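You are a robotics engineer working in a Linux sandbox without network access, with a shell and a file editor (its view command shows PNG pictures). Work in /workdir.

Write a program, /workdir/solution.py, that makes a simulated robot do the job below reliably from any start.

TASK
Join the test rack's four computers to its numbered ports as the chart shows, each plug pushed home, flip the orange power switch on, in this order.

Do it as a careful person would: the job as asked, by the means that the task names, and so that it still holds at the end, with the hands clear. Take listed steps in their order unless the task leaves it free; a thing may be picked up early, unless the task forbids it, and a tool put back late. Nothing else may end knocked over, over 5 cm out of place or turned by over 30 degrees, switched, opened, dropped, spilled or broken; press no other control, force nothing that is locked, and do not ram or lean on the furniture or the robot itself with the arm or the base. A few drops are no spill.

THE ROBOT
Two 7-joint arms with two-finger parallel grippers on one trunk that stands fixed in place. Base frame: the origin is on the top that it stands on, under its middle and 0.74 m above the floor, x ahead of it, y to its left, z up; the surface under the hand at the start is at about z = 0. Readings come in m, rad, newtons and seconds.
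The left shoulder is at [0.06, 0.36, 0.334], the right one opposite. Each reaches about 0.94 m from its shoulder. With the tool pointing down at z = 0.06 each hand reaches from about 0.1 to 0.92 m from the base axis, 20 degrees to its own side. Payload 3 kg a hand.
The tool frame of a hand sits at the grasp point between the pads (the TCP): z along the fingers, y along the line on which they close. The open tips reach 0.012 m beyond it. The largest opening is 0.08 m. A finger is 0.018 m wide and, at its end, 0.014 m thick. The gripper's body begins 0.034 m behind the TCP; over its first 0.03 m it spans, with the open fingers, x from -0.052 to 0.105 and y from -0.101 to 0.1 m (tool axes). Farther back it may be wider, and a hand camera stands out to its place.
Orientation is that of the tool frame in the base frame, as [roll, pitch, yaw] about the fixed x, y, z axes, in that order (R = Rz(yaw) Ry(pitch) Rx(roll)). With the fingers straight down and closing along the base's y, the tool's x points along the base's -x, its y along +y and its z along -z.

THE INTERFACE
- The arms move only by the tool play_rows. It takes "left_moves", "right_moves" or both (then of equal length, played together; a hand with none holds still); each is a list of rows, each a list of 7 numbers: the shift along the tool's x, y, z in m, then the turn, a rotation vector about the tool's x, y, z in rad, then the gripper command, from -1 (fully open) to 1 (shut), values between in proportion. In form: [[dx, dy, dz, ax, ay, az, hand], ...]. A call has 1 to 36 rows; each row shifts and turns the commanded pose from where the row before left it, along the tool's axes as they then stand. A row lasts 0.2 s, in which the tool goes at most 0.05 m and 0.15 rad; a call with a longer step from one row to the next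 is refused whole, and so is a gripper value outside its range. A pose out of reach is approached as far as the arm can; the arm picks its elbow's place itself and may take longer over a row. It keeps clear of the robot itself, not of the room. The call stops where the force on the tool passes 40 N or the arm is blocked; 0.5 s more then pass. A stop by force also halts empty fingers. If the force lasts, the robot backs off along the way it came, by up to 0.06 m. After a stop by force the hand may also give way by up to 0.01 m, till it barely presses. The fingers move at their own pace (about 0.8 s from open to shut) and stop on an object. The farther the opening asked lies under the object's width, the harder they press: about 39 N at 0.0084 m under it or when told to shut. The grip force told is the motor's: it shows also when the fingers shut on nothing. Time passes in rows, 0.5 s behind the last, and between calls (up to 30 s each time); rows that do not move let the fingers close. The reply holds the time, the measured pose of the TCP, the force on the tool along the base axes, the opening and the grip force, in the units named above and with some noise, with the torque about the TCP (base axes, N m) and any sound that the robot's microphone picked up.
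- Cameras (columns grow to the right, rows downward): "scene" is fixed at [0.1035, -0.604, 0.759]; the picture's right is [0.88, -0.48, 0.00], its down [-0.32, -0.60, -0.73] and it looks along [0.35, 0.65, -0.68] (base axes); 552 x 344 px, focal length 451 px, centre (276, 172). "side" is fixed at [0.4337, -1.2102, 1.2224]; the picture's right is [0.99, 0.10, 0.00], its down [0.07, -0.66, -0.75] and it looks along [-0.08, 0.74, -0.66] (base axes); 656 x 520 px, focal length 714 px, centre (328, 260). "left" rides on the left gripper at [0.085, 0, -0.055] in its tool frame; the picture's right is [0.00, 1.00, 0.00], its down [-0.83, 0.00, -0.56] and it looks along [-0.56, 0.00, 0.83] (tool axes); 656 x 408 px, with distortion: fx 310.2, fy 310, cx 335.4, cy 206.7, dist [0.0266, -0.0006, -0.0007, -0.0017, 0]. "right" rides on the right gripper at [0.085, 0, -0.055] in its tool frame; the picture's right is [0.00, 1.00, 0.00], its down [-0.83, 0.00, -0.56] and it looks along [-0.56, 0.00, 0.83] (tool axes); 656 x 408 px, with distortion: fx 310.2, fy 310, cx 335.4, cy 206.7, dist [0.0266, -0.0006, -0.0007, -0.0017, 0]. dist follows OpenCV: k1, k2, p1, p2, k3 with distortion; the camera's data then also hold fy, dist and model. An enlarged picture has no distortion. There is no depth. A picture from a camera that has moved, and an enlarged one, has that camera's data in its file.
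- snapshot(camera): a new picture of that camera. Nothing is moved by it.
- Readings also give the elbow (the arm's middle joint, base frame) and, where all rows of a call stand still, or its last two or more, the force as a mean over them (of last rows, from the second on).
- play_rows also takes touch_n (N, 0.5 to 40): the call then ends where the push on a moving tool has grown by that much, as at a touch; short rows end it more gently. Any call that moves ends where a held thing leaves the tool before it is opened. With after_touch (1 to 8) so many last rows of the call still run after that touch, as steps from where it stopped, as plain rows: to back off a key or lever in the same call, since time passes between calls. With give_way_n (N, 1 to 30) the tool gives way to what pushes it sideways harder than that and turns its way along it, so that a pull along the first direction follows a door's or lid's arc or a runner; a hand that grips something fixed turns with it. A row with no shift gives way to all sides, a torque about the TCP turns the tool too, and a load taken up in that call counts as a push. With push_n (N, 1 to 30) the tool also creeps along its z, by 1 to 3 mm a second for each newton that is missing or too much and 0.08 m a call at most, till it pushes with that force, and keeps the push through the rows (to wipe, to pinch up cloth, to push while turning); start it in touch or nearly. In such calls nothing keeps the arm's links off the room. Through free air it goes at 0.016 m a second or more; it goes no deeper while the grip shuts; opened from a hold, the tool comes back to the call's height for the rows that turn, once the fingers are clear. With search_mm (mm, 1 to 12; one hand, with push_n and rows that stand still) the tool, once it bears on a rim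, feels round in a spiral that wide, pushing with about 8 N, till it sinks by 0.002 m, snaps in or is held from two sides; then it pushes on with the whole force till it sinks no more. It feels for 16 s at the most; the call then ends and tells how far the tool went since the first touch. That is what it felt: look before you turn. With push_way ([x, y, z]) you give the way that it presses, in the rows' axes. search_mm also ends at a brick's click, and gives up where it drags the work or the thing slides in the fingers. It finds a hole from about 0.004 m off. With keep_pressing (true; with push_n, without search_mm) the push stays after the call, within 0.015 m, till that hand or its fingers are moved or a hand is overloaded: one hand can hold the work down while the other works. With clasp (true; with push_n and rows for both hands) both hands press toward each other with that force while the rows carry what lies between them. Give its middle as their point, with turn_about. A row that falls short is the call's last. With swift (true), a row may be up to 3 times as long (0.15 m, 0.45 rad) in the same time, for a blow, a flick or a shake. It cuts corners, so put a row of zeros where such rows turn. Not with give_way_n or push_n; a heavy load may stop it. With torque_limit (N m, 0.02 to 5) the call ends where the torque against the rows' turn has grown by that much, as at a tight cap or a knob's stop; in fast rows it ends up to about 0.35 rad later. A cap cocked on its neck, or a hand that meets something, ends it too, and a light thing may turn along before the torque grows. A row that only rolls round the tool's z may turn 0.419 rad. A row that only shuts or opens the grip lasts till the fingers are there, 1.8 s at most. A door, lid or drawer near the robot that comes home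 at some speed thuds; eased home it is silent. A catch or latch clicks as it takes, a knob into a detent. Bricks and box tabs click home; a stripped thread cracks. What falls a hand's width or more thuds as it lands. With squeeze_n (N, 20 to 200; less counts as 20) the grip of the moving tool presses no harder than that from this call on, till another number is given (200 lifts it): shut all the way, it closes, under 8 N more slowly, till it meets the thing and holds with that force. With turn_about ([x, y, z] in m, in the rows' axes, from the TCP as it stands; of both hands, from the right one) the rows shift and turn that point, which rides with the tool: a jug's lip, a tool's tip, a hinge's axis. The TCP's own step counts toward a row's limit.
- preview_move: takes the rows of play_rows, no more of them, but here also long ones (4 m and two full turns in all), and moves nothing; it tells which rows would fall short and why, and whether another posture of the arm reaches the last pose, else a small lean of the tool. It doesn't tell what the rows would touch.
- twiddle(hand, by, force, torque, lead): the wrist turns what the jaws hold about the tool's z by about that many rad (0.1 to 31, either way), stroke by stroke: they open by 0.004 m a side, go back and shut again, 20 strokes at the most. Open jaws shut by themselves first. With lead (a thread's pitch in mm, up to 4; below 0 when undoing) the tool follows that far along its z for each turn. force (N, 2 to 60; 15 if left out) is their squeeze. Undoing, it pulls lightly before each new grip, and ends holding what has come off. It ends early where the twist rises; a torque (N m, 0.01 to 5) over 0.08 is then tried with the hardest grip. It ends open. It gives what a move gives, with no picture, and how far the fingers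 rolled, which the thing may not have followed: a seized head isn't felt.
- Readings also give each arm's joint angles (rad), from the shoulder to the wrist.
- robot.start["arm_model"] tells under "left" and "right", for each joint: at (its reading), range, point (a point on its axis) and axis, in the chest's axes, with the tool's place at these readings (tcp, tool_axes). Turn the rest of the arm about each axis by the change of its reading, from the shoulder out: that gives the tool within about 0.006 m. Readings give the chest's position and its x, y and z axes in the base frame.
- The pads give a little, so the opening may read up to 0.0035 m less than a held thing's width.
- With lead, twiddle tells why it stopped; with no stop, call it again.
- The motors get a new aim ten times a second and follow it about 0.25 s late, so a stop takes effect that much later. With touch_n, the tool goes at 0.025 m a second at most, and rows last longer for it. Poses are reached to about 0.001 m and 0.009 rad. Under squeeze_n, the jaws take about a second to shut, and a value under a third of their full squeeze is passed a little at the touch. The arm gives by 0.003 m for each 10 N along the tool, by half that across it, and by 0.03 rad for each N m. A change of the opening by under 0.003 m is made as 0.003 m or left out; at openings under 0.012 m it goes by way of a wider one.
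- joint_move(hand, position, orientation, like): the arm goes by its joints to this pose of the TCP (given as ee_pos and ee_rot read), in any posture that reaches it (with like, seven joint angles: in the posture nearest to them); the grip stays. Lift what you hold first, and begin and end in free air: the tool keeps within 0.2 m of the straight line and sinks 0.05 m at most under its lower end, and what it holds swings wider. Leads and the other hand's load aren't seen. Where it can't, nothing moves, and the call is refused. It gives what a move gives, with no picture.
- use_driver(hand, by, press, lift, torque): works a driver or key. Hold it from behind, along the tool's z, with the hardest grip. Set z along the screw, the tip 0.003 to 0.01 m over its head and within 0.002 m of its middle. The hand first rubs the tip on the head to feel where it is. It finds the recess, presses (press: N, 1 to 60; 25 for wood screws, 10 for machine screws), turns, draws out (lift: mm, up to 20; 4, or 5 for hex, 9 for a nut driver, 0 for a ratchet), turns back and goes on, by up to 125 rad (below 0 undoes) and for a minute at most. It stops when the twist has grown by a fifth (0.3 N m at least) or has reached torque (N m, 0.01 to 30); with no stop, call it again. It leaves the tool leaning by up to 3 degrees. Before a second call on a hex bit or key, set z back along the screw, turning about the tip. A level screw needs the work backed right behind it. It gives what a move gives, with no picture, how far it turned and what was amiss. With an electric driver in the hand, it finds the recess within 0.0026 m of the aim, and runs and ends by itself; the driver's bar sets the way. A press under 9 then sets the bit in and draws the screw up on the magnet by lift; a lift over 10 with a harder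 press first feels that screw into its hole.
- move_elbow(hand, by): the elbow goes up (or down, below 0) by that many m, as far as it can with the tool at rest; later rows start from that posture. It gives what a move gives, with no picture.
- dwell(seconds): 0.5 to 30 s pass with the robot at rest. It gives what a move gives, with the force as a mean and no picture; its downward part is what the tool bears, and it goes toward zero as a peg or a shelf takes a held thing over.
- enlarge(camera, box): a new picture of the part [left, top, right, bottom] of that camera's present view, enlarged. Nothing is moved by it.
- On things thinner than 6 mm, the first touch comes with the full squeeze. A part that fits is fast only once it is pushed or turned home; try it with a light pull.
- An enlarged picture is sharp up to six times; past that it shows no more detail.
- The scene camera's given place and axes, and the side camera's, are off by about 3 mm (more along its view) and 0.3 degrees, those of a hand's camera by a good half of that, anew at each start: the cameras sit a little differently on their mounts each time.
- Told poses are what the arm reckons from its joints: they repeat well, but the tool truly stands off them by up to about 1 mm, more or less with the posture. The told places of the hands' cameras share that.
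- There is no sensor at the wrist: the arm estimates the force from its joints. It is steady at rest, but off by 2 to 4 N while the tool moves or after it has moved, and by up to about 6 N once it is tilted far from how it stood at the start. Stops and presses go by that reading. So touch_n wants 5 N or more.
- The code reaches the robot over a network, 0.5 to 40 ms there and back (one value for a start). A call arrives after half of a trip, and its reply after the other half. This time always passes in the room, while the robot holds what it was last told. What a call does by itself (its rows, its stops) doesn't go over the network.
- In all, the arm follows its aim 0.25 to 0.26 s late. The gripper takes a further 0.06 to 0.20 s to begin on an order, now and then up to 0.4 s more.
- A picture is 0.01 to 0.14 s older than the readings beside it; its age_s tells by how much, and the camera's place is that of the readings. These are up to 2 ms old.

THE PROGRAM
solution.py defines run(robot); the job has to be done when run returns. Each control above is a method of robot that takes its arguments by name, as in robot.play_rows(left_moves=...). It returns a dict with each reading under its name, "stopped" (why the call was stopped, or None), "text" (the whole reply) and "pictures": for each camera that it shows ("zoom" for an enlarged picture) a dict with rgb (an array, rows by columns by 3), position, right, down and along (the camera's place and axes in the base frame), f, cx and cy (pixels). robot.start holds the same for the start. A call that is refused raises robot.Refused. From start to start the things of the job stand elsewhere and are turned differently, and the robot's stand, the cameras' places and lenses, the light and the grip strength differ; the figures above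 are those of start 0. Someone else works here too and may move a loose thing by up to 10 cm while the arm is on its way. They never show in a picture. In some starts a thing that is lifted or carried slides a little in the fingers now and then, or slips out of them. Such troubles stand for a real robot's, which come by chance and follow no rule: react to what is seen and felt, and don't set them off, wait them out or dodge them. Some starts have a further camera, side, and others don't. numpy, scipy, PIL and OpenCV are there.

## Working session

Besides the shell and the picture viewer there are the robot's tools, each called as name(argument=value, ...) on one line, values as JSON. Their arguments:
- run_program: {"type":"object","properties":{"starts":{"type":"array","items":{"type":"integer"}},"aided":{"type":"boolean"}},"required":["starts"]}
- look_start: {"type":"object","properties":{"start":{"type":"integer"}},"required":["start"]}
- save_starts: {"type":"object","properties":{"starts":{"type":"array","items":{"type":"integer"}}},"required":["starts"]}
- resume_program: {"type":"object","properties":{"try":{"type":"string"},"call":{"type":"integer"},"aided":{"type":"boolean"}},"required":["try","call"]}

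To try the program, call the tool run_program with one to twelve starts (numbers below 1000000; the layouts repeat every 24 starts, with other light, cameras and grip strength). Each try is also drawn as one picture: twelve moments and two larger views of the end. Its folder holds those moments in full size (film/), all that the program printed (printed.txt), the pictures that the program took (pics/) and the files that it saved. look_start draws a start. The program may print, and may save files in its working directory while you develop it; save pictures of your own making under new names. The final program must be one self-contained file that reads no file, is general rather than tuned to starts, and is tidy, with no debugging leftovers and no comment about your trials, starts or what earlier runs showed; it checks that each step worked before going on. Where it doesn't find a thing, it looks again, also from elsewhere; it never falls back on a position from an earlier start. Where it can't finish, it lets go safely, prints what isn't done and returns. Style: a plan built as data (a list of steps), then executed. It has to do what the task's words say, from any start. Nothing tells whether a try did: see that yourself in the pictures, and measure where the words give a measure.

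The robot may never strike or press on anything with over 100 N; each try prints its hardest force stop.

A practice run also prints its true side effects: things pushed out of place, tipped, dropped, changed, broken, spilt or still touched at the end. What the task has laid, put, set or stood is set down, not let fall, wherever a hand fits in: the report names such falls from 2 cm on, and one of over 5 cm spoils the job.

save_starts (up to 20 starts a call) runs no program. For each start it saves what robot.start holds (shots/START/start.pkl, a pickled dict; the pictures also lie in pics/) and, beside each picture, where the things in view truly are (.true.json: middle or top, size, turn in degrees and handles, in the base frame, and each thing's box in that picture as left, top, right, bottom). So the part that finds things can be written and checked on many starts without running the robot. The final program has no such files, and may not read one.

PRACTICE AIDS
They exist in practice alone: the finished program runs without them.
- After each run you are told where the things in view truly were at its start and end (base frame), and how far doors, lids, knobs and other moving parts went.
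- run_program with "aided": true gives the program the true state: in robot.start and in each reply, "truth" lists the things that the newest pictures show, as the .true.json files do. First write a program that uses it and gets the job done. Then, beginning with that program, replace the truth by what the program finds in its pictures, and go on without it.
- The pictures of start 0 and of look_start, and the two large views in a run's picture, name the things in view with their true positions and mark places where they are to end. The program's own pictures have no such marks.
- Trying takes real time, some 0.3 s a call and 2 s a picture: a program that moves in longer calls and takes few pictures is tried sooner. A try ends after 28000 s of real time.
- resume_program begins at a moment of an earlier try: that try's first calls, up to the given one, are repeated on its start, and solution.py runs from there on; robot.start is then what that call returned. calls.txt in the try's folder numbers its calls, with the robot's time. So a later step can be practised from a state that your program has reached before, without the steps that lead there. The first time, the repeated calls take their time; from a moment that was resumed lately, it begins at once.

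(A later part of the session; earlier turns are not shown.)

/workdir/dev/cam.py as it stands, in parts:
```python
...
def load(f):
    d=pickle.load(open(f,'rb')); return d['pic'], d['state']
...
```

```bash
cd /workdir; python3 -c "
import pickle,pprint
s=pickle.load(open('shots/0/start.pkl','rb'))
print(s.keys())
pprint.pprint(s['arm_model'],width=160,compact=True)
print(s['text'][-1500:])
"; cat dev/cam.py; cat dev/top.py; cat dev/m3.py; grep -n "out of reach" runs/010_start0/printed.txt | head -3 | cut -c1-900
```

```text
dict_keys(['stopped', 'text', 'time', 'left_ee_pos', 'left_ee_rot', 'left_contact_force', 'left_torque', 'left_width', 'left_grasp_force', 'left_joint angles', 'left_elbow', 'right_ee_pos', 'right_ee_rot', 'right_contact_force', 'right_torque', 'right_width', 'right_grasp_force', 'right_joint angles', 'right_elbow', 'chest position', 'chest axes', 'pictures', 'arm_model'])
{'left': {'at': [0.09425, -0.19687, 0.03805, 2.12895, 0.00803, 1.20847, 0.12915],
          'axis': [[0.0, 0.0, -1.0], [0.0941, 0.9956, 0.0], [0.1947, -0.0184, -0.9807], [0.1311, 0.9913, 0.0074], [-0.9276, 0.1201, 0.3537],
                   [0.1283, 0.9917, -0.0002], [-0.0008, 0.0003, 1.0]],
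          'point': [[0.06, 0.36, 0.0], [0.06, 0.36, 0.0], [-0.0015, 0.3658, 0.3099], [0.0787, 0.3551, 0.3261], [0.4637, 0.3046, 0.2674],
                    [0.4637, 0.3046, 0.2674], [0.5511, 0.2933, 0.1605]],
          'range': [[-2.86234, 2.86234], [-1.72788, 1.72788], [-2.86234, 2.86234], [0.10472, 3.03687], [-2.86234, 2.86234], [-0.57596, 3.12414],
                    [-3.64774, 2.07694]],
          'slides': [False, False, False, False, False, False, False],
          'tcp': [0.5512, 0.2932, 0.0605],
          'tool_axes': [[-1.0, -0.0006, -0.0008], [-0.0006, 1.0, -0.0003], [0.0008, -0.0003, -1.0]]},
 'right': {'at': [0.19949, -0.15045, 0.10071, 2.19475, 0.01292, 1.09642, 0.28362],
           'axis': [[0.0, 0.0, 1.0], [-0.1981, 0.9802, 0.0], [-0.1469, -0.0297, 0.9887], [-0.2945, 0.9555, -0.0151], [0.8522, 0.2554, -0.4567],
                    [-0.2889, 0.9573, -0.0036], [0.0011, -0.0035, -1.0]],
           'point': [[0.06, -0.36, 0.0], [0.06, -0.36, 0.0], [0.0136, -0.3694, 0.3125], [0.0915, -0.3452, 0.3248], [0.4544, -0.2349, 0.2228],
                     [0.4544, -0.2349, 0.2228], [0.5388, -0.2099, 0.1158]],
           'range': [[-2.86234, 2.86234], [-1.72788, 1.72788], [-2.86234, 2.86234], [0.10472, 3.03687], [-2.86234, 2.86234], [-0.57596, 3.12414],
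                     [-3.64774, 2.07694]],
           'slides': [False, False, False, False, False, False, False],
           'tcp': [0.5389, -0.2102, 0.0158],
           'tool_axes': [[-1.0, -0.0096, -0.001], [-0.0096, 1.0, -0.0035], [0.0011, -0.0035, -1.0]]}}
time: 0.0
left_ee_pos: [0.5511, 0.2936, 0.3945]
left_ee_rot: [3.141, 0.0, -3.14]
left_contact_force: [0.0, 0.0, 0.0]
left_torque: [0.0, 0.0, 0.0]
left_width: 0.08
left_grasp_force: 0.2
left_joint angles: [0.094, -0.197, 0.038, 2.129, 0.009, 1.208, 0.129]
left_elbow: [0.079, 0.355, 0.66]
right_ee_pos: [0.5389, -0.2101, 0.3496]
right_ee_rot: [-3.138, 0.002, -3.131]
right_contact_force: [0.0, 0.0, 0.0]
right_torque: [0.0, 0.0, 0.0]
right_width: 0.08
right_grasp_force: 0.1
right_joint angles: [0.199, -0.15, 0.101, 2.196, 0.012, 1.096, 0.283]
right_elbow: [0.092, -0.3451, 0.6589]
chest position: [0.0, -0.0002, 0.3338]
chest axes: [[1.0, 0.0004, 0.0], [-0.0004, 1.0, 0.0], [0.0, 0.0, 1.0]]
import numpy as np, cv2, pickle, glob
def load(f):
    d=pickle.load(open(f,'rb')); return d['pic'], d['state']
def KD(p):
    K=np.array([[p['f'],0,p['cx']],[0,p.get('fy',p['f']),p['cy']],[0,0,1.]]); D=np.array(p.get('dist',np.zeros(5)),float); return K,D
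def axes(p): return np.array([p['right'],p['down'],p['along']])
def proj(p,X,off=0.0):
    X=np.atleast_2d(X); c=(X-p['position'])@axes(p).T; K,D=KD(p)
    x,y=c[:,0]/c[:,2],c[:,1]/c[:,2]; r2=x*x+y*y; k=1+D[0]*r2+D[1]*r2*r2+D[4]*r2**3
    xd=x*k+2*D[2]*x*y+D[3]*(r2+2*x*x); yd=y*k+D[2]*(r2+2*y*y)+2*D[3]*x*y
    return np.stack([K[0,0]*xd+K[0,2]-off,K[1,1]*yd+K[1,2]-off],1)
def rays(p,uv,off=0.0):
    K,D=KD(p); n=cv2.undistortPoints(np.array(uv,float).reshape(-1,1,2)+off,K,D).reshape(-1,2)
    return np.c_[n,np.ones(len(n))]@axes(p)
def ortho(p,o,ex,ey,w,h,res,off=0.5):
    a,b=np.meshgrid((np.arange(w)+.5)*res,(np.arange(h)+.5)*res)
    X=np.array(o)+a.reshape(-1,1)*ex+b.reshape(-1,1)*ey
    uv=proj(p,X,off).astype(np.float32)
    return cv2.remap(p['rgb'],uv[:,0].reshape(h,w),uv[:,1].reshape(h,w),cv2.INTER_LINEAR)
from cam import *
import sys
from PIL import Image
out=[]
for f in sys.argv[1:]:
    p,s=load(f)
    im=ortho(p,[0.45,0.45,0.003],np.array([0,-1,0]),np.array([-1,0,0]),500,235,0.0015)
    for y in np.arange(-0.3,0.46,0.1):
        for x in np.arange(0.1,0.46,0.1):
            cv2.circle(im,(int(round((0.45-y)/0.0015)),int(round((0.45-x)/0.0015))),(2 if abs(y)<1e-6 else 1),(255,0,255),-1)
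    cv2.putText(im,f.split('/')[-2][:3]+f.split('/')[-1][:4],(2,230),0,0.4,(255,255,0))
    out.append(im)
while len(out)%3: out.append(out[0]*0)
Image.fromarray(np.vstack([np.hstack(out[i:i+3]) for i in range(0,len(out),3)])).save('/workdir/tmp/a.png')
from cam import *
import sys
from scipy.optimize import least_squares
from scipy.spatial.transform import Rotation as Rot
JY=np.array([213.5,145,80,48,16,-16,-48,-80,-145,-213.5])*1e-3
res=0.00025
def tmpl():
    s=4; r=res/s; w,h=int(0.025/res)*s,int(0.019/res)*s
    a,b=np.meshgrid((np.arange(w)+.5-w/2)*r,(np.arange(h)+.5-h/2)*r)
    t=((abs(a)<.0095)&(abs(b)<.0075))&~((abs(a)<.0063)&(abs(b)<.0043))
    return cv2.GaussianBlur(cv2.resize(t.astype(np.float32),(w//s,h//s),interpolation=cv2.INTER_AREA),(0,0),1.0)
T=tmpl()
def find(p,X,OFF):
    W,H=T.shape[1]+56,T.shape[0]+56
    o=np.array(X)+[0,W/2*res,H/2*res]
    c=proj(p,[o,o+[0,-W*res,-H*res],o+[0,0,-H*res],o+[0,-W*res,0]])
    if c.min()<-5 or c[:,0].max()>660 or c[:,1].max()>412: return None
    im=ortho(p,o,np.array([0,-1,0]),np.array([0,0,-1]),W,H,res,OFF).astype(np.float32)[:,:,1]
    m=cv2.matchTemplate(im,T,cv2.TM_CCOEFF_NORMED); _,v,_,(i,j)=cv2.minMaxLoc(m)
    if v<0.75 or not(0<i<56 and 0<j<56): return None
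    di=.5*(m[j,i-1]-m[j,i+1])/(m[j,i-1]-2*m[j,i]+m[j,i+1]); dj=.5*(m[j-1,i]-m[j+1,i])/(m[j-1,i]-2*m[j,i]+m[j+1,i])
    return np.array(X)+[0,-(i+di-28)*res,-(j+dj-28)*res],v
for OFF in [0.5,0.0]:
  obs=[]
  for f in sorted(glob.glob('../runs/00[345]_start0/k*.pkl')):
    if 'scene' in f or 'side' in f: continue
    p,s=load(f); o=[]
    for k,y in enumerate(JY):
        r=find(p,[0.415,0.068+y,0.044],OFF)
        if r: o.append((k,r[0]))
    if o:
        obs.append((f,p,s,o))
        if OFF: print(f[8:],np.round(s['right_ee_rot'],2),' '.join(f'{k}:({(X[1]-JY[k])*1e3:.1f},{X[2]*1e3:.1f})' for k,X in o))
  def resid(v,show=False):
    out=[]
    for f,p,s,o in obs:
        R=Rot.from_euler('xyz',s['right_ee_rot']).as_matrix()
        dR=R@Rot.from_rotvec(v[3:6]).as_matrix()@R.T
        c=p['position']+R@v[:3]; e=[]
        for k,X in o:
            d=dR@(X-p['position']); y=JY[k]+np.sign(JY[k])*({0:v[10],9:v[10],1:v[11],8:v[11]}.get(k,0))
            J=np.array([v[6]-y*v[9],v[7]+y,v[8]])
            Y=c+d*(J[0]-c[0])/d[0]; e+=list((Y-J)[1:]*1e3)
        if show: print(f[8:],np.round(np.array(e).reshape(-1,2).mean(0),2),np.round(np.array(e).reshape(-1,2).std(0),2))
        out+=e
    return np.array(out)
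  r=least_squares(resid,[0,0,0,0,0,0,.415,.068,.044,0,0,0],x_scale=1e-3); print(OFF,np.round(r.x*1e3,2),np.sqrt(np.mean(r.fun**2))); 
  if OFF: resid(r.x,True)
21:l path [0.3894 0.2577 0.1312] err [ 59.4  92.2 -68.8] rot [0.002 0.557 0.001] F [0.3 1.2 0.7] w 0.0796 t 27.7  ['left hand out of reach, approached as far as the arm can: row 3 (row 3: joint 5, 6 at its end (1 is at the shoulder); short by 0.022 m and 0.087 rad)']
38:l go [0.4047 0.0271 0.0769] err [ -0.2   1.7 -42.8] rot [ 0.01   0.019 -0.003] F [0.  0.  0.1] w 0.02 t 64.2 stopped in row 2 (left hand): the force on the tool passed its limit at 40 N (the readings are from after the stop); the commanded pose is now the measured one ['left hand out of reach, approached as far as the arm can: row 1 (row 1: joint 5, 6 at its end (1 is at the shoulder); short by 0.013 m and 0.017 rad)', 'stops so far: 2, the hardest at 40 N', 'stopped in row 2 (left hand): the force on the tool passed its limit at 40 N (the readings are from after the stop); the commanded pose is now the measured one']
40:l path [0.4041 0.0276 0.0904] err [  74.1 -137.9 -109.6] rot [0.008 0.704 0.004] F [0.6 1.6 1. ] w 0.08 t 65.4  ['left hand out of reach, approached as far as the arm can: row 1 (row 1: joint 5, 6 at its end (1 is at the shoulder); short by 0.01 m and 0.0 rad)', 'stops so far: 2, the hardest at 40 N']
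```

```bash
cd /workdir; cat tmp/truths.txt | head -40; ls runs/010_start0 runs/010_start0/pics | head -60; head -20 runs/010_start0/calls.txt | cut -c1-200
```

```text
0 [0.5511, 0.2936, 0.3945] [0.5389, -0.2101, 0.3496] [0.0, -0.0002, 0.3338] [0.06, 0.36, 0.0] [ 0.1035 -0.604   0.759 ]
     air station hood [0.325, -0.32, 0.032] -90.0 0  
     blue plug [0.297, -0.027, 0.006] -22.0 90  
     blue plug [0.338, -0.044, 0.006] -22.0 90  
     green plug [0.184, -0.013, 0.006] -9.0 90  
     green plug [0.227, -0.021, 0.006] -9.0 90  
     orange power switch [0.436, -0.021, 0.089] None None [1.0, 0.0, 0.0] 
     patch chart [0.644, -0.033, 0.187] -91.0 0  
     red plug [0.197, 0.14, 0.006] 176.0 90  
     red plug [0.24, 0.135, 0.006] 179.0 90  
     scrap tray [0.44, -0.412, 0.011] -90.0 0  
     yellow plug [0.336, 0.154, 0.006] -146.0 90  
     yellow plug [0.37, 0.183, 0.006] -150.0 90  
1 [0.6173, 0.3263, 0.4012] [0.6124, -0.1538, 0.3487] [-0.0001, -0.0, 0.334] [0.06, 0.36, 0.0] [ 0.1816 -0.6361  0.7779]
     blue plug [0.33, -0.057, 0.006] -24.0 90  
     blue plug [0.371, -0.074, 0.006] -24.0 90  
     green plug [0.196, -0.084, 0.006] 11.0 90  
     green plug [0.239, -0.073, 0.006] 10.0 90  
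     orange power switch [0.436, -0.021, 0.089] None None [1.0, 0.0, 0.0] 
     patch chart [0.641, 0.123, 0.187] -90.0 0  
     red plug [0.23, 0.134, 0.006] -162.0 90  
     red plug [0.272, 0.148, 0.006] -162.0 90  
     yellow plug [0.316, 0.148, 0.006] 161.0 90  
     yellow plug [0.358, 0.134, 0.006] 161.0 90  
2 [0.5908, 0.3279, 0.4403] [0.6318, -0.1512, 0.3713] [-0.0002, 0.0001, 0.3339] [0.06, 0.36, 0.0] [-0.0569 -0.2975  0.9333]
     blue plug [0.337, 0.062, 0.006] 1.0 90  
     blue plug [0.381, 0.063, 0.006] 1.0 90  
     green plug [0.19, -0.04, 0.006] 1.0 90  
     green plug [0.234, -0.04, 0.006] 1.0 90  
     orange power switch [0.436, -0.021, 0.089] None None [1.0, 0.0, 0.0] 
     patch chart [0.619, 0.062, 0.187] -90.0 0  
     red plug [0.199, 0.169, 0.006] 151.0 90  
     red plug [0.237, 0.148, 0.006] 151.0 90  
     yellow plug [0.307, 0.147, 0.006] 154.0 90  
     yellow plug [0.346, 0.128, 0.006] 154.0 90  
3 [0.4918, 0.3262, 0.3532] [0.5574, -0.1413, 0.4072] [-0.0, -0.0001, 0.3338] [0.06, 0.36, 0.0] [ 0.1605 -0.7757  0.3619]
     blue plug [0.282, 0.054, 0.006] -10.0 90  
     blue plug [0.325, 0.046, 0.006] -10.0 90  
     green plug [0.279, -0.087, 0.006] -2.0 90  
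     green plug [0.322, -0.089, 0.006] -3.0 90  
runs/010_start0:
calls.txt
film
film.png
k000_top.pkl
k001_left.pkl
k002_zoom.pkl
k003_top.pkl
k004_left.pkl
k005_zoom.pkl
k006_top.pkl
k007_top.pkl
k008_top.pkl
k009_top.pkl
k010_top.pkl
k011_top.pkl
k012_top.pkl
k013_right.pkl
k014_zoom.pkl
k015_top.pkl
k016_top.pkl
k017_top.pkl
k018_top.pkl
k019_top.pkl
k020_top.pkl
k021_top.pkl
pics
printed.txt
solution.py

runs/010_start0/pics:
000_left.json
000_left.png
000_right.json
000_right.png
000_scene.json
000_scene.png
000_side.json
000_side.png
006_left.json
006_left.png
014_left.json
014_left.png
015_zoom.json
015_zoom.png
022_left.json
022_left.png
030_left.json
030_left.png
031_zoom.json
031_zoom.png
041_left.json
041_left.png
054_left.json
054_left.png
067_left.json
067_left.png
080_left.json
080_left.png
093_left.json
1 1.1 s play_rows
2 2.3 s play_rows
3 4.0 s play_rows
4 6.3 s play_rows
5 6.3 s snapshot
6 10.5 s play_rows
7 12.0 s play_rows
8 13.9 s play_rows
9 15.8 s play_rows
10 19.3 s play_rows
11 19.3 s snapshot
12 19.4 s enlarge
13 22.5 s play_rows
14 23.2 s play_rows
15 24.6 s play_rows
16 25.5 s play_rows
17 27.7 s play_rows
18 27.7 s snapshot
19 31.0 s play_rows
20 35.9 s play_rows
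```

```bash
cd /workdir/dev; python3 -c "
from cam import *
for r in ['010_start0','010_start1']:
  for f in sorted(glob.glob(f'../runs/{r}/k*.pkl')):
    if 'zoom' in f: continue
    p,s=load(f)
    print(f[8:],'L',s['left_ee_pos'],s['left_joint angles'],'R',s['right_ee_pos'],s['right_joint angles'])
" | cut -c1-220
```

```text
010_start0/k000_top.pkl L [0.3299, 0.1653, 0.1999] [0.276, -0.143, 0.218, 2.573, 0.297, 1.223, 0.311] R [0.4498, -0.3546, 0.2503] [0.087, -0.363, -0.077, 2.683, -0.035, 0.824, 0.038]
010_start0/k001_left.pkl L [0.3847, 0.2811, 0.0549] [-0.284, 0.384, 0.796, 2.679, 1.728, -0.339, -1.302] R [0.4497, -0.3547, 0.2503] [0.087, -0.365, -0.077, 2.683, -0.035, 0.824, 0.038]
010_start0/k003_top.pkl L [0.3894, 0.2577, 0.1312] [-0.194, 0.284, 0.578, 2.344, 2.852, -0.569, -2.532] R [0.4497, -0.3549, 0.2503] [0.087, -0.365, -0.077, 2.683, -0.035, 0.824, 0.038]
010_start0/k004_left.pkl L [0.3844, 0.0172, 0.0536] [0.735, 0.649, 0.222, 1.929, 2.667, -0.538, -1.838] R [0.4497, -0.3547, 0.2504] [0.087, -0.365, -0.075, 2.683, -0.035, 0.824, 0.038]
010_start0/k006_top.pkl L [0.4041, 0.0276, 0.0904] [0.768, 0.572, 0.112, 1.916, 2.82, -0.572, -2.026] R [0.4497, -0.3546, 0.2503] [0.087, -0.365, -0.075, 2.683, -0.035, 0.824, 0.038]
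010_start0/k007_top.pkl L [0.2396, 0.1444, 0.1305] [-0.157, 0.3, 1.058, 2.508, 2.85, -0.574, -3.096] R [0.4497, -0.3547, 0.2503] [0.087, -0.365, -0.075, 2.683, -0.035, 0.824, 0.038]
010_start0/k008_top.pkl L [0.3278, 0.0737, 0.2363] [-0.248, -0.449, 1.079, 2.529, 0.356, 1.08, -0.475] R [0.4497, -0.3548, 0.2503] [0.087, -0.365, -0.075, 2.683, -0.035, 0.824, 0.038]
010_start0/k009_top.pkl L [0.341, 0.0745, 0.2204] [-0.75, -0.867, 1.452, 2.356, 0.707, 1.443, -0.588] R [0.4497, -0.3547, 0.2503] [0.086, -0.365, -0.075, 2.683, -0.035, 0.824, 0.038]
010_start0/k010_top.pkl L [0.3297, 0.1647, 0.2002] [-0.929, -0.761, 1.382, 2.512, 0.803, 1.576, -0.166] R [0.4498, -0.3547, 0.2503] [0.086, -0.365, -0.075, 2.683, -0.035, 0.824, 0.038]
010_start0/k011_top.pkl L [0.3296, 0.1647, 0.2002] [-0.929, -0.761, 1.382, 2.512, 0.803, 1.576, -0.164] R [0.4496, -0.3547, 0.2503] [0.086, -0.365, -0.075, 2.683, -0.035, 0.824, 0.038]
010_start0/k012_top.pkl L [0.4493, 0.3953, 0.2503] [-1.201, -0.761, 1.101, 2.627, 0.775, 1.072, -0.675] R [0.3286, -0.0345, 0.2006] [0.442, 0.059, 0.295, 2.346, 0.374, 1.187, 0.52]
010_start0/k013_right.pkl L [0.4495, 0.3949, 0.2504] [-1.199, -0.761, 1.101, 2.627, 0.773, 1.07, -0.675] R [0.3835, -0.1483, 0.0547] [1.084, 0.258, -0.379, 2.796, 0.307, 0.002, 0.412]
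010_start0/k015_top.pkl L [0.4494, 0.3949, 0.2503] [-1.199, -0.759, 1.101, 2.627, 0.771, 1.068, -0.674] R [0.3301, -0.0343, 0.2009] [1.477, 0.079, -0.745, 2.339, 0.436, 1.21, 0.466]
010_start0/k016_top.pkl L [0.4495, 0.3949, 0.2503] [-1.199, -0.759, 1.101, 2.627, 0.771, 1.07, -0.674] R [0.3303, -0.0344, 0.2006] [1.475, 0.08, -0.747, 2.339, 0.44, 1.211, 0.464]
010_start0/k017_top.pkl L [0.4494, 0.395, 0.2503] [-1.197, -0.757, 1.1, 2.628, 0.77, 1.068, -0.672] R [0.3293, -0.0339, 0.2011] [1.484, 0.079, -0.75, 2.339, 0.435, 1.211, 0.475]
010_start0/k018_top.pkl L [0.4494, 0.3951, 0.2503] [-1.196, -0.756, 1.098, 2.628, 0.768, 1.066, -0.672] R [0.3297, -0.0335, 0.2007] [1.695, 0.105, -0.965, 2.334, 0.464, 1.223, 0.449]
010_start0/k019_top.pkl L [0.4495, 0.3951, 0.2503] [-1.194, -0.754, 1.098, 2.628, 0.768, 1.066, -0.67] R [0.3296, -0.0346, 0.1996] [1.901, 0.161, -1.18, 2.33, 0.518, 1.251, 0.401]
010_start0/k020_top.pkl L [0.4495, 0.395, 0.2503] [-1.194, -0.752, 1.096, 2.628, 0.766, 1.065, -0.67] R [0.3294, -0.0346, 0.2009] [1.1, 0.063, -0.367, 2.339, 0.408, 1.206, 0.496]
010_start0/k021_top.pkl L [0.4495, 0.395, 0.2503] [-1.194, -0.752, 1.096, 2.628, 0.766, 1.065, -0.67] R [0.3292, -0.0346, 0.2008] [1.1, 0.063, -0.367, 2.339, 0.408, 1.204, 0.492]
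010_start1/k000_top.pkl L [0.3297, 0.1654, 0.1997] [0.267, -0.145, 0.229, 2.576, 0.295, 1.222, 0.311] R [0.4493, -0.355, 0.2499] [0.129, -0.368, -0.119, 2.688, -0.059, 0.82, 0.058]
010_start1/k001_left.pkl L [0.3842, 0.2806, 0.0553] [0.387, 0.199, 0.105, 2.892, 0.92, -0.115, -0.431] R [0.4496, -0.3546, 0.2499] [0.129, -0.367, -0.119, 2.686, -0.058, 0.82, 0.058]
010_start1/k003_top.pkl L [0.3296, 0.1649, 0.1999] [2.264, 0.616, -1.792, 2.525, 0.719, 1.485, -0.079] R [0.4497, -0.3547, 0.2499] [0.129, -0.367, -0.119, 2.686, -0.058, 0.82, 0.058]
010_start1/k004_left.pkl L [0.3845, 0.018, 0.0559] [2.124, 0.88, -1.1, 2.407, 1.335, 0.642, -0.009] R [0.4496, -0.3546, 0.25] [0.129, -0.367, -0.119, 2.686, -0.058, 0.82, 0.058]
010_start1/k006_top.pkl L [0.3306, 0.165, 0.1997] [2.292, 0.545, -1.817, 2.532, 0.679, 1.44, -0.045] R [0.4496, -0.3546, 0.2499] [0.129, -0.367, -0.119, 2.686, -0.058, 0.82, 0.058]
010_start1/k007_top.pkl L [0.3781, 0.1477, 0.1989] [1.977, 1.016, -1.627, 2.302, 0.899, 1.763, -0.382] R [0.4497, -0.3544, 0.2499] [0.129, -0.367, -0.119, 2.686, -0.058, 0.82, 0.058]
010_start1/k008_top.pkl L [0.378, 0.1413, 0.1985] [1.983, 0.935, -1.599, 2.29, 0.846, 1.71, -0.351] R [0.4497, -0.3544, 0.2498] [0.129, -0.367, -0.119, 2.686, -0.058, 0.819, 0.058]
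010_start1/k009_top.pkl L [0.377, 0.1397, 0.1998] [1.991, 1.014, -1.618, 2.283, 0.881, 1.758, -0.412] R [0.4497, -0.3541, 0.2496] [0.129, -0.365, -0.117, 2.686, -0.058, 0.819, 0.058]
010_start1/k010_top.pkl L [0.377, 0.1397, 0.1998] [1.99, 0.969, -1.607, 2.286, 0.859, 1.733, -0.389] R [0.4497, -0.3541, 0.2497] [0.129, -0.365, -0.117, 2.686, -0.058, 0.819, 0.058]
010_start1/k011_top.pkl L [0.3771, 0.1397, 0.1996] [1.99, 0.967, -1.607, 2.286, 0.859, 1.731, -0.393] R [0.4497, -0.3541, 0.2496] [0.129, -0.365, -0.117, 2.686, -0.058, 0.819, 0.058]
010_start1/k012_top.pkl L [0.5403, 0.3423, 0.2479] [1.616, 0.929, -1.728, 2.321, 0.986, 1.257, -0.859] R [0.3286, -0.033, 0.1992] [0.487, 0.063, 0.255, 2.342, 0.372, 1.185, 0.525]
010_start1/k013_right.pkl L [0.5402, 0.342, 0.248] [1.616, 0.927, -1.73, 2.321, 0.986, 1.255, -0.859] R [0.3839, -0.1498, 0.0552] [1.278, 0.297, -0.468, 2.747, 0.827, 0.044, 0.01]
010_start1/k015_top.pkl L [0.5403, 0.3419, 0.2481] [1.616, 0.927, -1.73, 2.321, 0.984, 1.255, -0.859] R [0.3303, -0.0364, 0.1999] [2.552, -0.23, -1.805, 2.356, 0.166, 1.138, 0.688]
010_start1/k016_right.pkl L [0.5402, 0.3419, 0.248] [1.616, 0.927, -1.73, 2.321, 0.984, 1.255, -0.859] R [0.385, 0.0804, 0.0842] [2.854, -1.159, -1.843, 2.161, -1.497, 1.159, 1.831]
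010_start1/k018_top.pkl L [0.5403, 0.3418, 0.2481] [1.616, 0.925, -1.728, 2.321, 0.984, 1.253, -0.857] R [0.3324, -0.0333, 0.2021] [2.407, -1.3, -1.531, 2.292, -0.798, 1.45, 1.468]
010_start1/k019_top.pkl L [0.5402, 0.3419, 0.248] [1.618, 0.925, -1.73, 2.321, 0.983, 1.253, -0.857] R [0.3302, -0.0351, 0.2] [2.414, -1.386, -1.518, 2.283, -0.846, 1.515, 1.515]
010_start1/k020_top.pkl L [0.5402, 0.342, 0.248] [1.618, 0.923, -1.73, 2.321, 0.983, 1.253, -0.857] R [0.3292, -0.0341, 0.1992] [2.405, -0.955, -1.599, 2.325, -0.532, 1.265, 1.264]
010_start1/k021_top.pkl L [0.5402, 0.3419, 0.248] [1.618, 0.923, -1.728, 2.321, 0.983, 1.251, -0.857] R [0.3304, -0.0332, 0.1988] [2.412, -0.939, -1.607, 2.318, -0.515, 1.262, 1.248]
010_start1/k022_top.pkl L [0.5402, 0.3417, 0.248] [1.618, 0.922, -1.728, 2.321, 0.981, 1.251, -0.855] R [0.3298, -0.0335, 0.2001] [2.402, -0.913, -1.6, 2.33, -0.499, 1.241, 1.236]
010_start1/k023_top.pkl L [0.5402, 0.3417, 0.248] [1.618, 0.922, -1.728, 2.321, 0.981, 1.251, -0.855] R [0.3302, -0.0336, 0.1999] [2.402, -0.915, -1.602, 2.328, -0.499, 1.243, 1.236]
```

View /workdir/runs/010_start0/film.png

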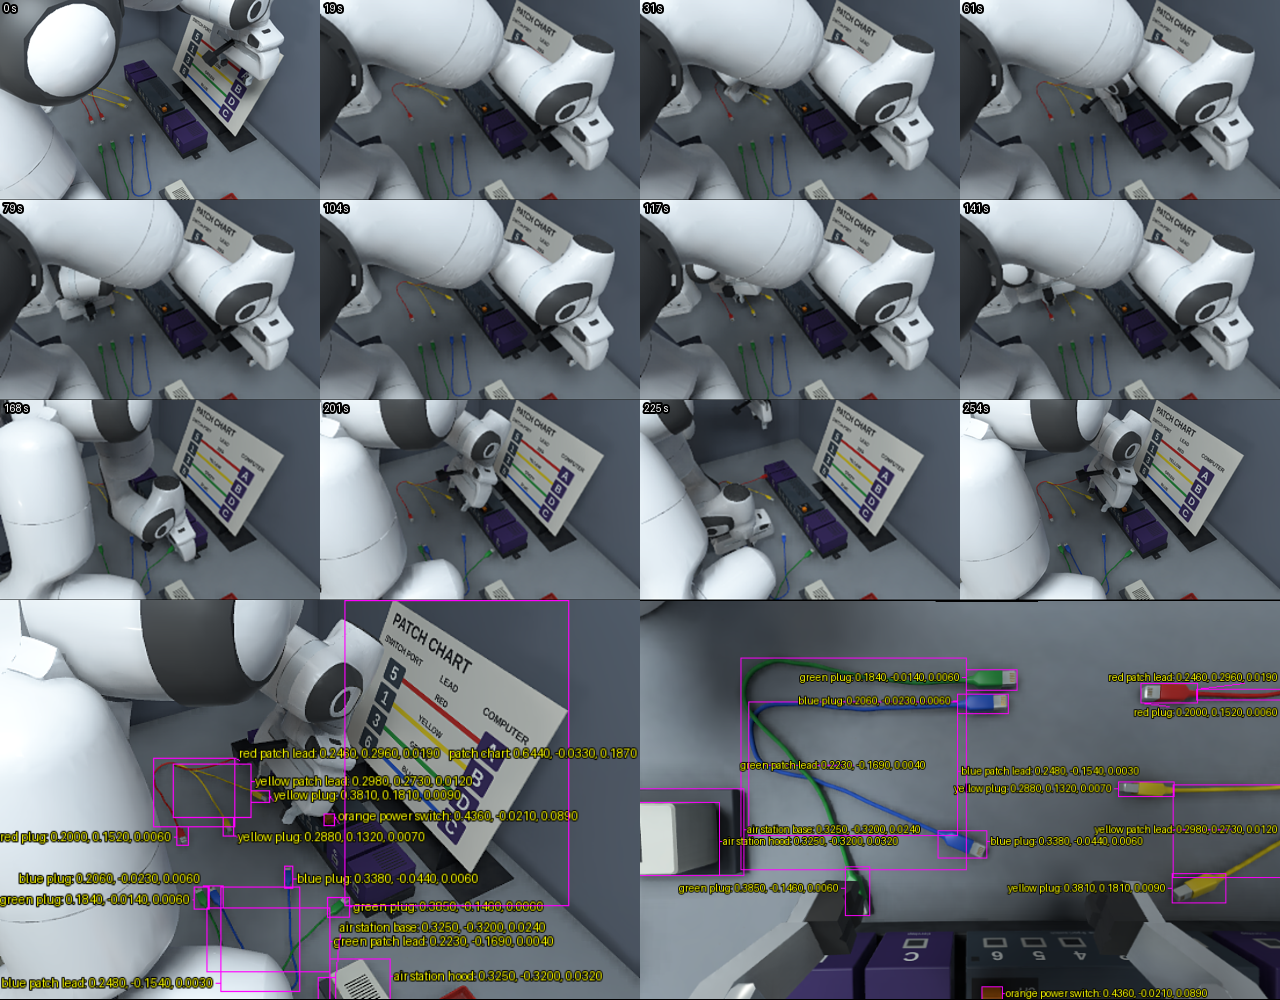

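```bash
cd /workdir/dev; cat > kin.py <<'E'
import numpy as np, pickle
from scipy.spatial.transform import Rotation as Rot
def tool_R(heading, tilt=0.0, roll=0.0):
    base = np.array([[-1.,0,0],[0,1,0],[0,0,-1]])
    return Rot.from_euler('z', heading).as_matrix() @ Rot.from_euler('x', roll).as_matrix() @ Rot.from_euler('y', -tilt).as_matrix() @ base
def rod(a,t):
    K=np.array([[0,-a[2],a[1]],[a[2],0,-a[0]],[-a[1],a[0],0]]); return np.eye(3)+np.sin(t)*K+(1-np.cos(t))*K@K
class Kin:
    def __init__(s,start,side):
        m=start['arm_model'][side]; C=np.array(start['chest axes']).T; c=np.array(start['chest position'])
        s.q0=np.array(m['at']); s.ax=np.array(m['axis'])@C.T; s.ax/=np.linalg.norm(s.ax,axis=1)[:,None]
        s.pt=np.array(m['point'])@C.T+c; s.tcp=C@m['tcp']+c; s.R0=C@np.array(m['tool_axes']).T
        s.lo,s.hi=np.array(m['range']).T
    def fk(s,q):
        R=np.eye(3); t=np.zeros(3); A=[];P=[]
        for i in range(7):
            A.append(R@s.ax[i]); P.append(R@s.pt[i]+t)
            Q=rod(s.ax[i],q[i]-s.q0[i]); t=t+R@(s.pt[i]-Q@s.pt[i]); R=R@Q
        p=R@s.tcp+t; A=np.array(A);P=np.array(P)
        return p,R@s.R0,np.r_[np.cross(A,p-P).T,A.T],P
    def ik(s,q,p,R,fix=None,it=60):
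        q=np.array(q,float)
        for k in range(it):
            pp,RR,J,P=s.fk(q); e=np.r_[p-pp,0.3*Rot.from_matrix(R@RR.T).as_rotvec()]; J[3:]*=0.3
            if np.linalg.norm(e)<2e-4: return q,True
            if fix is not None: J[:,fix]=0
            d=J.T@np.linalg.solve(J@J.T+1e-4*np.eye(6),e); d*=min(1,0.4/abs(d).max()); q=np.clip(q+d,s.lo,s.hi)
        return q,False
    def margin(s,q): return np.minimum(q-s.lo,s.hi-q)
    def sweep(s,p,R,n=30,seed=0):
        rng=np.random.default_rng(seed); out=[]
        for k in range(n):
            q=s.q0+rng.normal(size=7)*[.8,.5,.8,.3,1,.5,1]; q=np.clip(q,s.lo+.1,s.hi-.1)
            q,ok=s.ik(q,np.array(p),R)
            if ok: out.append(q)
        return out
E
python3 -c "
from kin import *
import re
s=pickle.load(open('../shots/0/start.pkl','rb'))
K={k:Kin(s,k) for k in('left','right')}
p,R,J,P=K['left'].fk([-0.284, 0.384, 0.796, 2.679, 1.728, -0.339, -1.302]); print(p,Rot.from_matrix(R.T@tool_R(0,.14)).as_rotvec())
L={};cur=None
for l in open('../tmp/truths.txt'):
    if not l.startswith(' '): cur=int(l.split()[0]); L[cur]=[]; continue
    m=re.match(r'\s+(.*?) \[(.*?)\] (\S+)',l); L[cur].append((m[1],eval(m[2]),m[3]))
pickle.dump(L,open('../tmp/L.pkl','wb'))
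for k,v in L.items():
    sw=[c for n,c,y in v if 'switch' in n]
    fx,yc=(sw[0][0]-.021,sw[0][1]+.0865) if sw else (np.nan,np.nan)
    print(k,'fx %.3f yc %.3f'%(fx,yc),' '.join('%s(%d,%d,%d)'%(n[0],c[0]*1e3,c[1]*1e3,(float(y)+90+180)%360-180) for col in('red','yellow','green','blue') for n,c,y in v if n==col+' plug'))
"
```

```text
[0.38496654 0.28096031 0.05498683] [0.00187831 0.00089301 0.00104026]
0 fx 0.415 yc 0.065 r(197,140,-94) r(240,135,-91) y(336,154,-56) y(370,183,-60) g(184,-13,81) g(227,-21,81) b(297,-27,68) b(338,-44,68)
1 fx 0.415 yc 0.065 r(230,134,-72) r(272,148,-72) y(316,148,-109) y(358,134,-109) g(196,-84,101) g(239,-73,100) b(330,-57,66) b(371,-74,66)
2 fx 0.415 yc 0.065 r(199,169,-119) r(237,148,-119) y(307,147,-116) y(346,128,-116) g(190,-40,91) g(234,-40,91) b(337,62,91) b(381,63,91)
3 fx 0.415 yc 0.065 r(168,98,-111) r(210,83,-111) y(317,194,-116) y(356,175,-116) g(279,-87,88) g(322,-89,87) b(282,54,80) b(325,46,80)
4 fx 0.415 yc 0.065 r(217,134,-111) r(258,118,-111) y(335,141,-96) y(379,136,-96) g(340,-97,85) g(384,-101,85) b(287,9,87) b(331,7,87)
5 fx 0.415 yc 0.115 r(219,160,-106) r(261,148,-106) y(308,224,-112) y(349,208,-112) g(177,46,98) g(220,52,98) b(309,127,84) b(353,123,84)
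6 fx 0.415 yc 0.015 r(175,17,-64) r(214,37,-64) y(340,50,-108) y(382,37,-108) g(197,-124,111) g(238,-108,111) b(286,-65,103) b(329,-56,103)
7 fx 0.415 yc 0.065 r(248,209,-100) r(291,201,-100) y(270,105,-104) y(313,94,-104) g(222,31,100) g(265,39,100) b(292,-48,93) b(336,-46,92)
8 fx 0.415 yc 0.115 r(241,233,-87) r(285,235,-87) y(329,240,-97) y(373,235,-97) g(176,68,110) g(217,83,110) b(335,153,113) b(375,170,113)
9 fx 0.415 yc 0.015 r(203,59,-109) r(245,45,-109) y(311,78,-111) y(352,62,-111) g(205,-70,103) g(248,-60,103) b(323,-151,118) b(362,-130,118)
10 fx 0.415 yc 0.065 r(220,100,-112) r(261,83,-113) y(333,107,-106) y(375,94,-106) g(200,-27,61) g(239,-48,61) b(309,-74,87) b(353,-77,87)
11 fx 0.415 yc 0.065 r(219,190,-114) r(260,162,-114) y(318,158,-83) y(361,160,-85) g(194,70,120) g(233,90,119) b(334,50,70) b(378,17,74)
12 fx 0.415 yc 0.165 r(241,305,-89) r(285,306,-89) y(285,224,-110) y(327,209,-110) g(228,179,57) g(265,155,57) b(320,-10,114) b(360,8,114)
13 fx 0.415 yc 0.065 r(213,111,-82) r(257,118,-82) y(323,150,-66) y(363,167,-66) g(215,18,104) g(259,33,108) b(316,60,69) b(359,35,75)
14 fx 0.415 yc 0.015 r(198,90,-97) r(241,84,-97) y(347,139,-91) y(391,138,-91) g(183,-12,75) g(225,-24,74) b(310,-8,89) b(354,-10,88)
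15 fx 0.415 yc 0.015 r(184,41,-102) r(228,41,-99) y(331,162,-64) y(375,164,-61) g(240,-110,71) g(281,-124,71) b(323,-31,113) b(363,-14,113)
16 fx 0.415 yc 0.065 r(186,154,-94) r(230,152,-94) y(281,113,-102) y(324,104,-102) g(218,-26,94) g(262,-23,94) b(342,-80,90) b(386,-80,90)
17 fx 0.365 yc 0.015 r(181,33,-53) r(216,59,-54) y(265,87,-83) y(308,92,-84) g(156,-81,104) g(192,-94,108) b(276,-57,70) b(318,-66,69)
18 fx 0.415 yc 0.165 r(233,295,-73) r(276,307,-74) y(240,184,-71) y(282,199,-71) g(180,56,122) g(217,80,122) b(290,31,119) b(328,53,119)
19 fx 0.415 yc 0.015 r(213,123,-80) r(257,130,-80) y(312,42,-53) y(347,69,-53) g(207,-18,126) g(243,8,126) b(338,-171,87) b(382,-173,87)
20 fx 0.415 yc 0.015 r(183,27,-75) r(225,38,-75) y(317,116,-80) y(361,124,-80) g(220,-65,128) g(249,-56,131) b(321,27,61) b(359,5,62)
21 fx 0.415 yc 0.015 r(202,143,-121) r(239,120,-121) y(278,48,-71) y(319,62,-71) g(219,-72,104) g(255,-66,103) b(302,-63,87) b(344,-70,88)
22 fx 0.415 yc 0.065 r(185,156,-89) r(229,157,-89) y(334,174,-113) y(374,157,-113) g(231,61,111) g(269,75,105) b(337,59,88) b(381,57,87)
23 fx 0.415 yc 0.065 r(247,181,-67) r(287,198,-67) y(261,108,-111) y(302,92,-111) g(230,23,55) g(266,-3,55) b(326,-43,106) b(369,-33,104)
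```

```bash
cd /workdir/dev; cat > k1.py <<'E'
from kin import *
s=pickle.load(open('../shots/0/start.pkl','rb'))
K={k:Kin(s,k) for k in('left','right')}
def best(side,p,h,t):
    k=K[side]; Q=k.sweep(p,tool_R(np.radians(h),t),n=14)
    Q=[q for q in Q if k.fk(q)[3][3][2]>0.42]
    if not Q: return 'none'
    q=max(Q,key=lambda q:min(k.margin(q).min(),0.5)-0.03*abs(q[4])); P=k.fk(q)[3]
    J=k.fk(q)[2]; J[3:]*=0.3
    return 'm%.2f sv%.3f q%s elb%s'%(k.margin(q).min(),np.linalg.svd(J)[1][-1],np.round(q,2),np.round(P[3],2))
for side,p,h in [('left',(.241,.305,.013),-89),('left',(.199,.169,.013),-119),('left',(.186,.154,.013),-94),('left',(.168,.098,.013),-111),('left',(.175,.017,.013),-64),('left',(.248,.209,.013),-100),('left',(.3,.24,.013),-97),('left',(.4,.38,.055),0),('left',(.4,.28,.055),0),('left',(.35,.23,.055),0),('left',(.4,-.03,.055),0),('right',(.4,.38,.055),0),('right',(.4,-.2,.055),0),('right',(.35,-.2,.055),0),('right',(.156,-.081,.013),104),('right',(.175,-.124,.013),111),('right',(.241,.305,.013),90),('right',(.241,.305,.013),-45),('right',(.22,.1,.013),-60)]:
    for t in (0,0.12):
        print(side[0],p,h,t,best(side,p,h,t))
E
python3 k1.py
```

```text
l (0.241, 0.305, 0.013) -89 0 m0.16 sv0.041 q[ 0.82  0.33 -0.17  2.87  2.36  0.08 -3.26] elb[0.19 0.24 0.61]
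l (0.241, 0.305, 0.013) -89 0.12 m0.15 sv0.041 q[ 0.4   0.28  0.09  2.89  2.39  0.12 -3.46] elb[0.21 0.29 0.61]
l (0.199, 0.169, 0.013) -119 0 m0.25 sv0.027 q[ 1.21  0.35  0.05  2.78  2.13 -0.02 -2.95] elb[0.12 0.19 0.6 ]
l (0.199, 0.169, 0.013) -119 0.12 m0.26 sv0.033 q[ 0.86  0.33  0.25  2.78  2.3   0.03 -3.28] elb[0.16 0.21 0.61]
l (0.186, 0.154, 0.013) -94 0 m0.25 sv0.025 q[ 1.29  0.35  0.05  2.79  2.06 -0.02 -2.36] elb[0.11 0.18 0.6 ]
l (0.186, 0.154, 0.013) -94 0.12 m0.27 sv0.043 q[ 1.03  0.33  0.12  2.73  2.59  0.04 -3.09] elb[0.14 0.2  0.61]
l (0.168, 0.098, 0.013) -111 0 m0.30 sv0.014 q[ 0.78  0.46  0.65  2.73  1.68 -0.28 -2.24] elb[0.17 0.18 0.59]
l (0.168, 0.098, 0.013) -111 0.12 m0.37 sv0.032 q[ 1.1   0.37  0.25  2.66  2.27 -0.03 -2.88] elb[0.13 0.18 0.6 ]
l (0.175, 0.017, 0.013) -64 0 m0.39 sv0.059 q[ 0.33  0.5   0.64  2.65 -1.29  0.3   1.08] elb[0.24 0.25 0.58]
l (0.175, 0.017, 0.013) -64 0.12 m0.37 sv0.015 q[ 1.1   0.44  0.38  2.67  1.29 -0.21 -0.97] elb[0.12 0.16 0.59]
l (0.248, 0.209, 0.013) -100 0 m0.26 sv0.025 q[ 0.92  0.35  0.07  2.78  2.08 -0.03 -2.84] elb[0.17 0.21 0.6 ]
l (0.248, 0.209, 0.013) -100 0.12 m0.27 sv0.033 q[ 0.63  0.33  0.22  2.77  2.29  0.03 -3.2 ] elb[0.19 0.24 0.61]
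l (0.3, 0.24, 0.013) -97 0 m0.27 sv0.012 q[ 0.49  0.37  0.27  2.76  1.8  -0.1  -2.75] elb[0.22 0.25 0.6 ]
l (0.3, 0.24, 0.013) -97 0.12 m0.28 sv0.024 q[ 0.33  0.34  0.33  2.75  1.96 -0.01 -3.02] elb[0.22 0.28 0.6 ]
l (0.4, 0.38, 0.055) 0 0 m0.21 sv0.036 q[ 2.23 -0.22 -2.49  2.83 -0.78  0.19  0.5 ] elb[0.18 0.43 0.63]
l (0.4, 0.38, 0.055) 0 0.12 m0.19 sv0.018 q[ 0.11  0.2   0.07  2.85  1.03 -0.04 -0.86] elb[0.2  0.34 0.63]
l (0.4, 0.28, 0.055) 0 0 m0.22 sv0.038 q[ 0.93  0.21 -0.53  2.82  0.64  0.18 -0.23] elb[0.17 0.28 0.63]
l (0.4, 0.28, 0.055) 0 0.12 m0.18 sv0.022 q[ 0.24  0.2  -0.18  2.86 -0.8  -0.04  0.86] elb[0.2  0.34 0.63]
l (0.35, 0.23, 0.055) 0 0 m0.17 sv0.035 q[-1.58 -0.25  2.27  2.86  1.03  0.22 -0.31] elb[0.12 0.23 0.63]
l (0.35, 0.23, 0.055) 0 0.12 m0.34 sv0.036 q[ 0.38  0.32  0.26  2.55  2.44 -0.23 -1.84] elb[0.21 0.28 0.61]
l (0.4, -0.03, 0.055) 0 0 m0.72 sv0.106 q[ 0.93  0.43 -0.06  2.32  0.07  0.39  0.8 ] elb[0.19 0.2  0.59]
l (0.4, -0.03, 0.055) 0 0.12 m0.67 sv0.091 q[ 1.05  0.43 -0.18  2.37 -0.07  0.27  0.96] elb[0.17 0.19 0.59]
r (0.4, 0.38, 0.055) 0 0 none
r (0.4, 0.38, 0.055) 0 0.12 none
r (0.4, -0.2, 0.055) 0 0 m0.31 sv0.050 q[ 1.27  0.28 -0.66  2.73  0.76  0.25 -0.11] elb[ 0.15 -0.23  0.62]
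r (0.4, -0.2, 0.055) 0 0.12 m0.29 sv0.032 q[ 0.07  0.24  0.19  2.75 -1.    0.09  1.24] elb[ 0.21 -0.33  0.62]
r (0.35, -0.2, 0.055) 0 0 m0.16 sv0.031 q[ 1.13  0.17 -0.47  2.88  0.59  0.13  0.08] elb[ 0.15 -0.26  0.63]
r (0.35, -0.2, 0.055) 0 0.12 m0.28 sv0.034 q[ 0.28  0.36  0.48  2.56  2.17 -0.3  -1.48] elb[ 0.22 -0.27  0.6 ]
r (0.156, -0.081, 0.013) 104 0 m0.32 sv0.030 q[ 0.94  0.48  0.53  2.61  2.02 -0.26 -2.43] elb[ 0.15 -0.17  0.58]
r (0.156, -0.081, 0.013) 104 0.12 m0.39 sv0.041 q[ 1.12  0.4   0.25  2.59  2.48 -0.07 -2.95] elb[ 0.13 -0.17  0.59]
r (0.175, -0.124, 0.013) 111 0 m0.29 sv0.016 q[ 1.17  0.37  0.25  2.75  1.92 -0.09 -2.46] elb[ 0.12 -0.18  0.6 ]
r (0.175, -0.124, 0.013) 111 0.12 m0.34 sv0.036 q[ 1.02  0.36  0.24  2.69  2.4  -0.01 -3.09] elb[ 0.14 -0.19  0.6 ]
r (0.241, 0.305, 0.013) 90 0 m0.83 sv0.114 q[ 1.17  0.9   0.15  1.58 -0.18  0.68 -0.16] elb[ 0.16 -0.08  0.47]
r (0.241, 0.305, 0.013) 90 0.12 m0.87 sv0.125 q[ 1.21  0.86  0.09  1.68 -0.07  0.49 -0.24] elb[ 0.16 -0.08  0.48]
r (0.241, 0.305, 0.013) -45 0 m0.32 sv0.113 q[ 1.72  0.98 -0.49  1.55  0.6   0.77  1.76] elb[ 0.05 -0.05  0.45]
r (0.241, 0.305, 0.013) -45 0.12 m0.29 sv0.107 q[-1.27 -1.09  2.45  1.48  0.67  0.9   1.78] elb[ 0.02 -0.05  0.42]
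r (0.22, 0.1, 0.013) -60 0 m0.45 sv0.111 q[ 0.24  0.81  0.86  2.28 -1.2   0.63 -3.2 ] elb[ 0.3  -0.24  0.51]
r (0.22, 0.1, 0.013) -60 0.12 m0.47 sv0.131 q[ 0.25  0.85  0.91  2.24 -1.2   0.81 -3.18] elb[ 0.31 -0.23  0.51]
```

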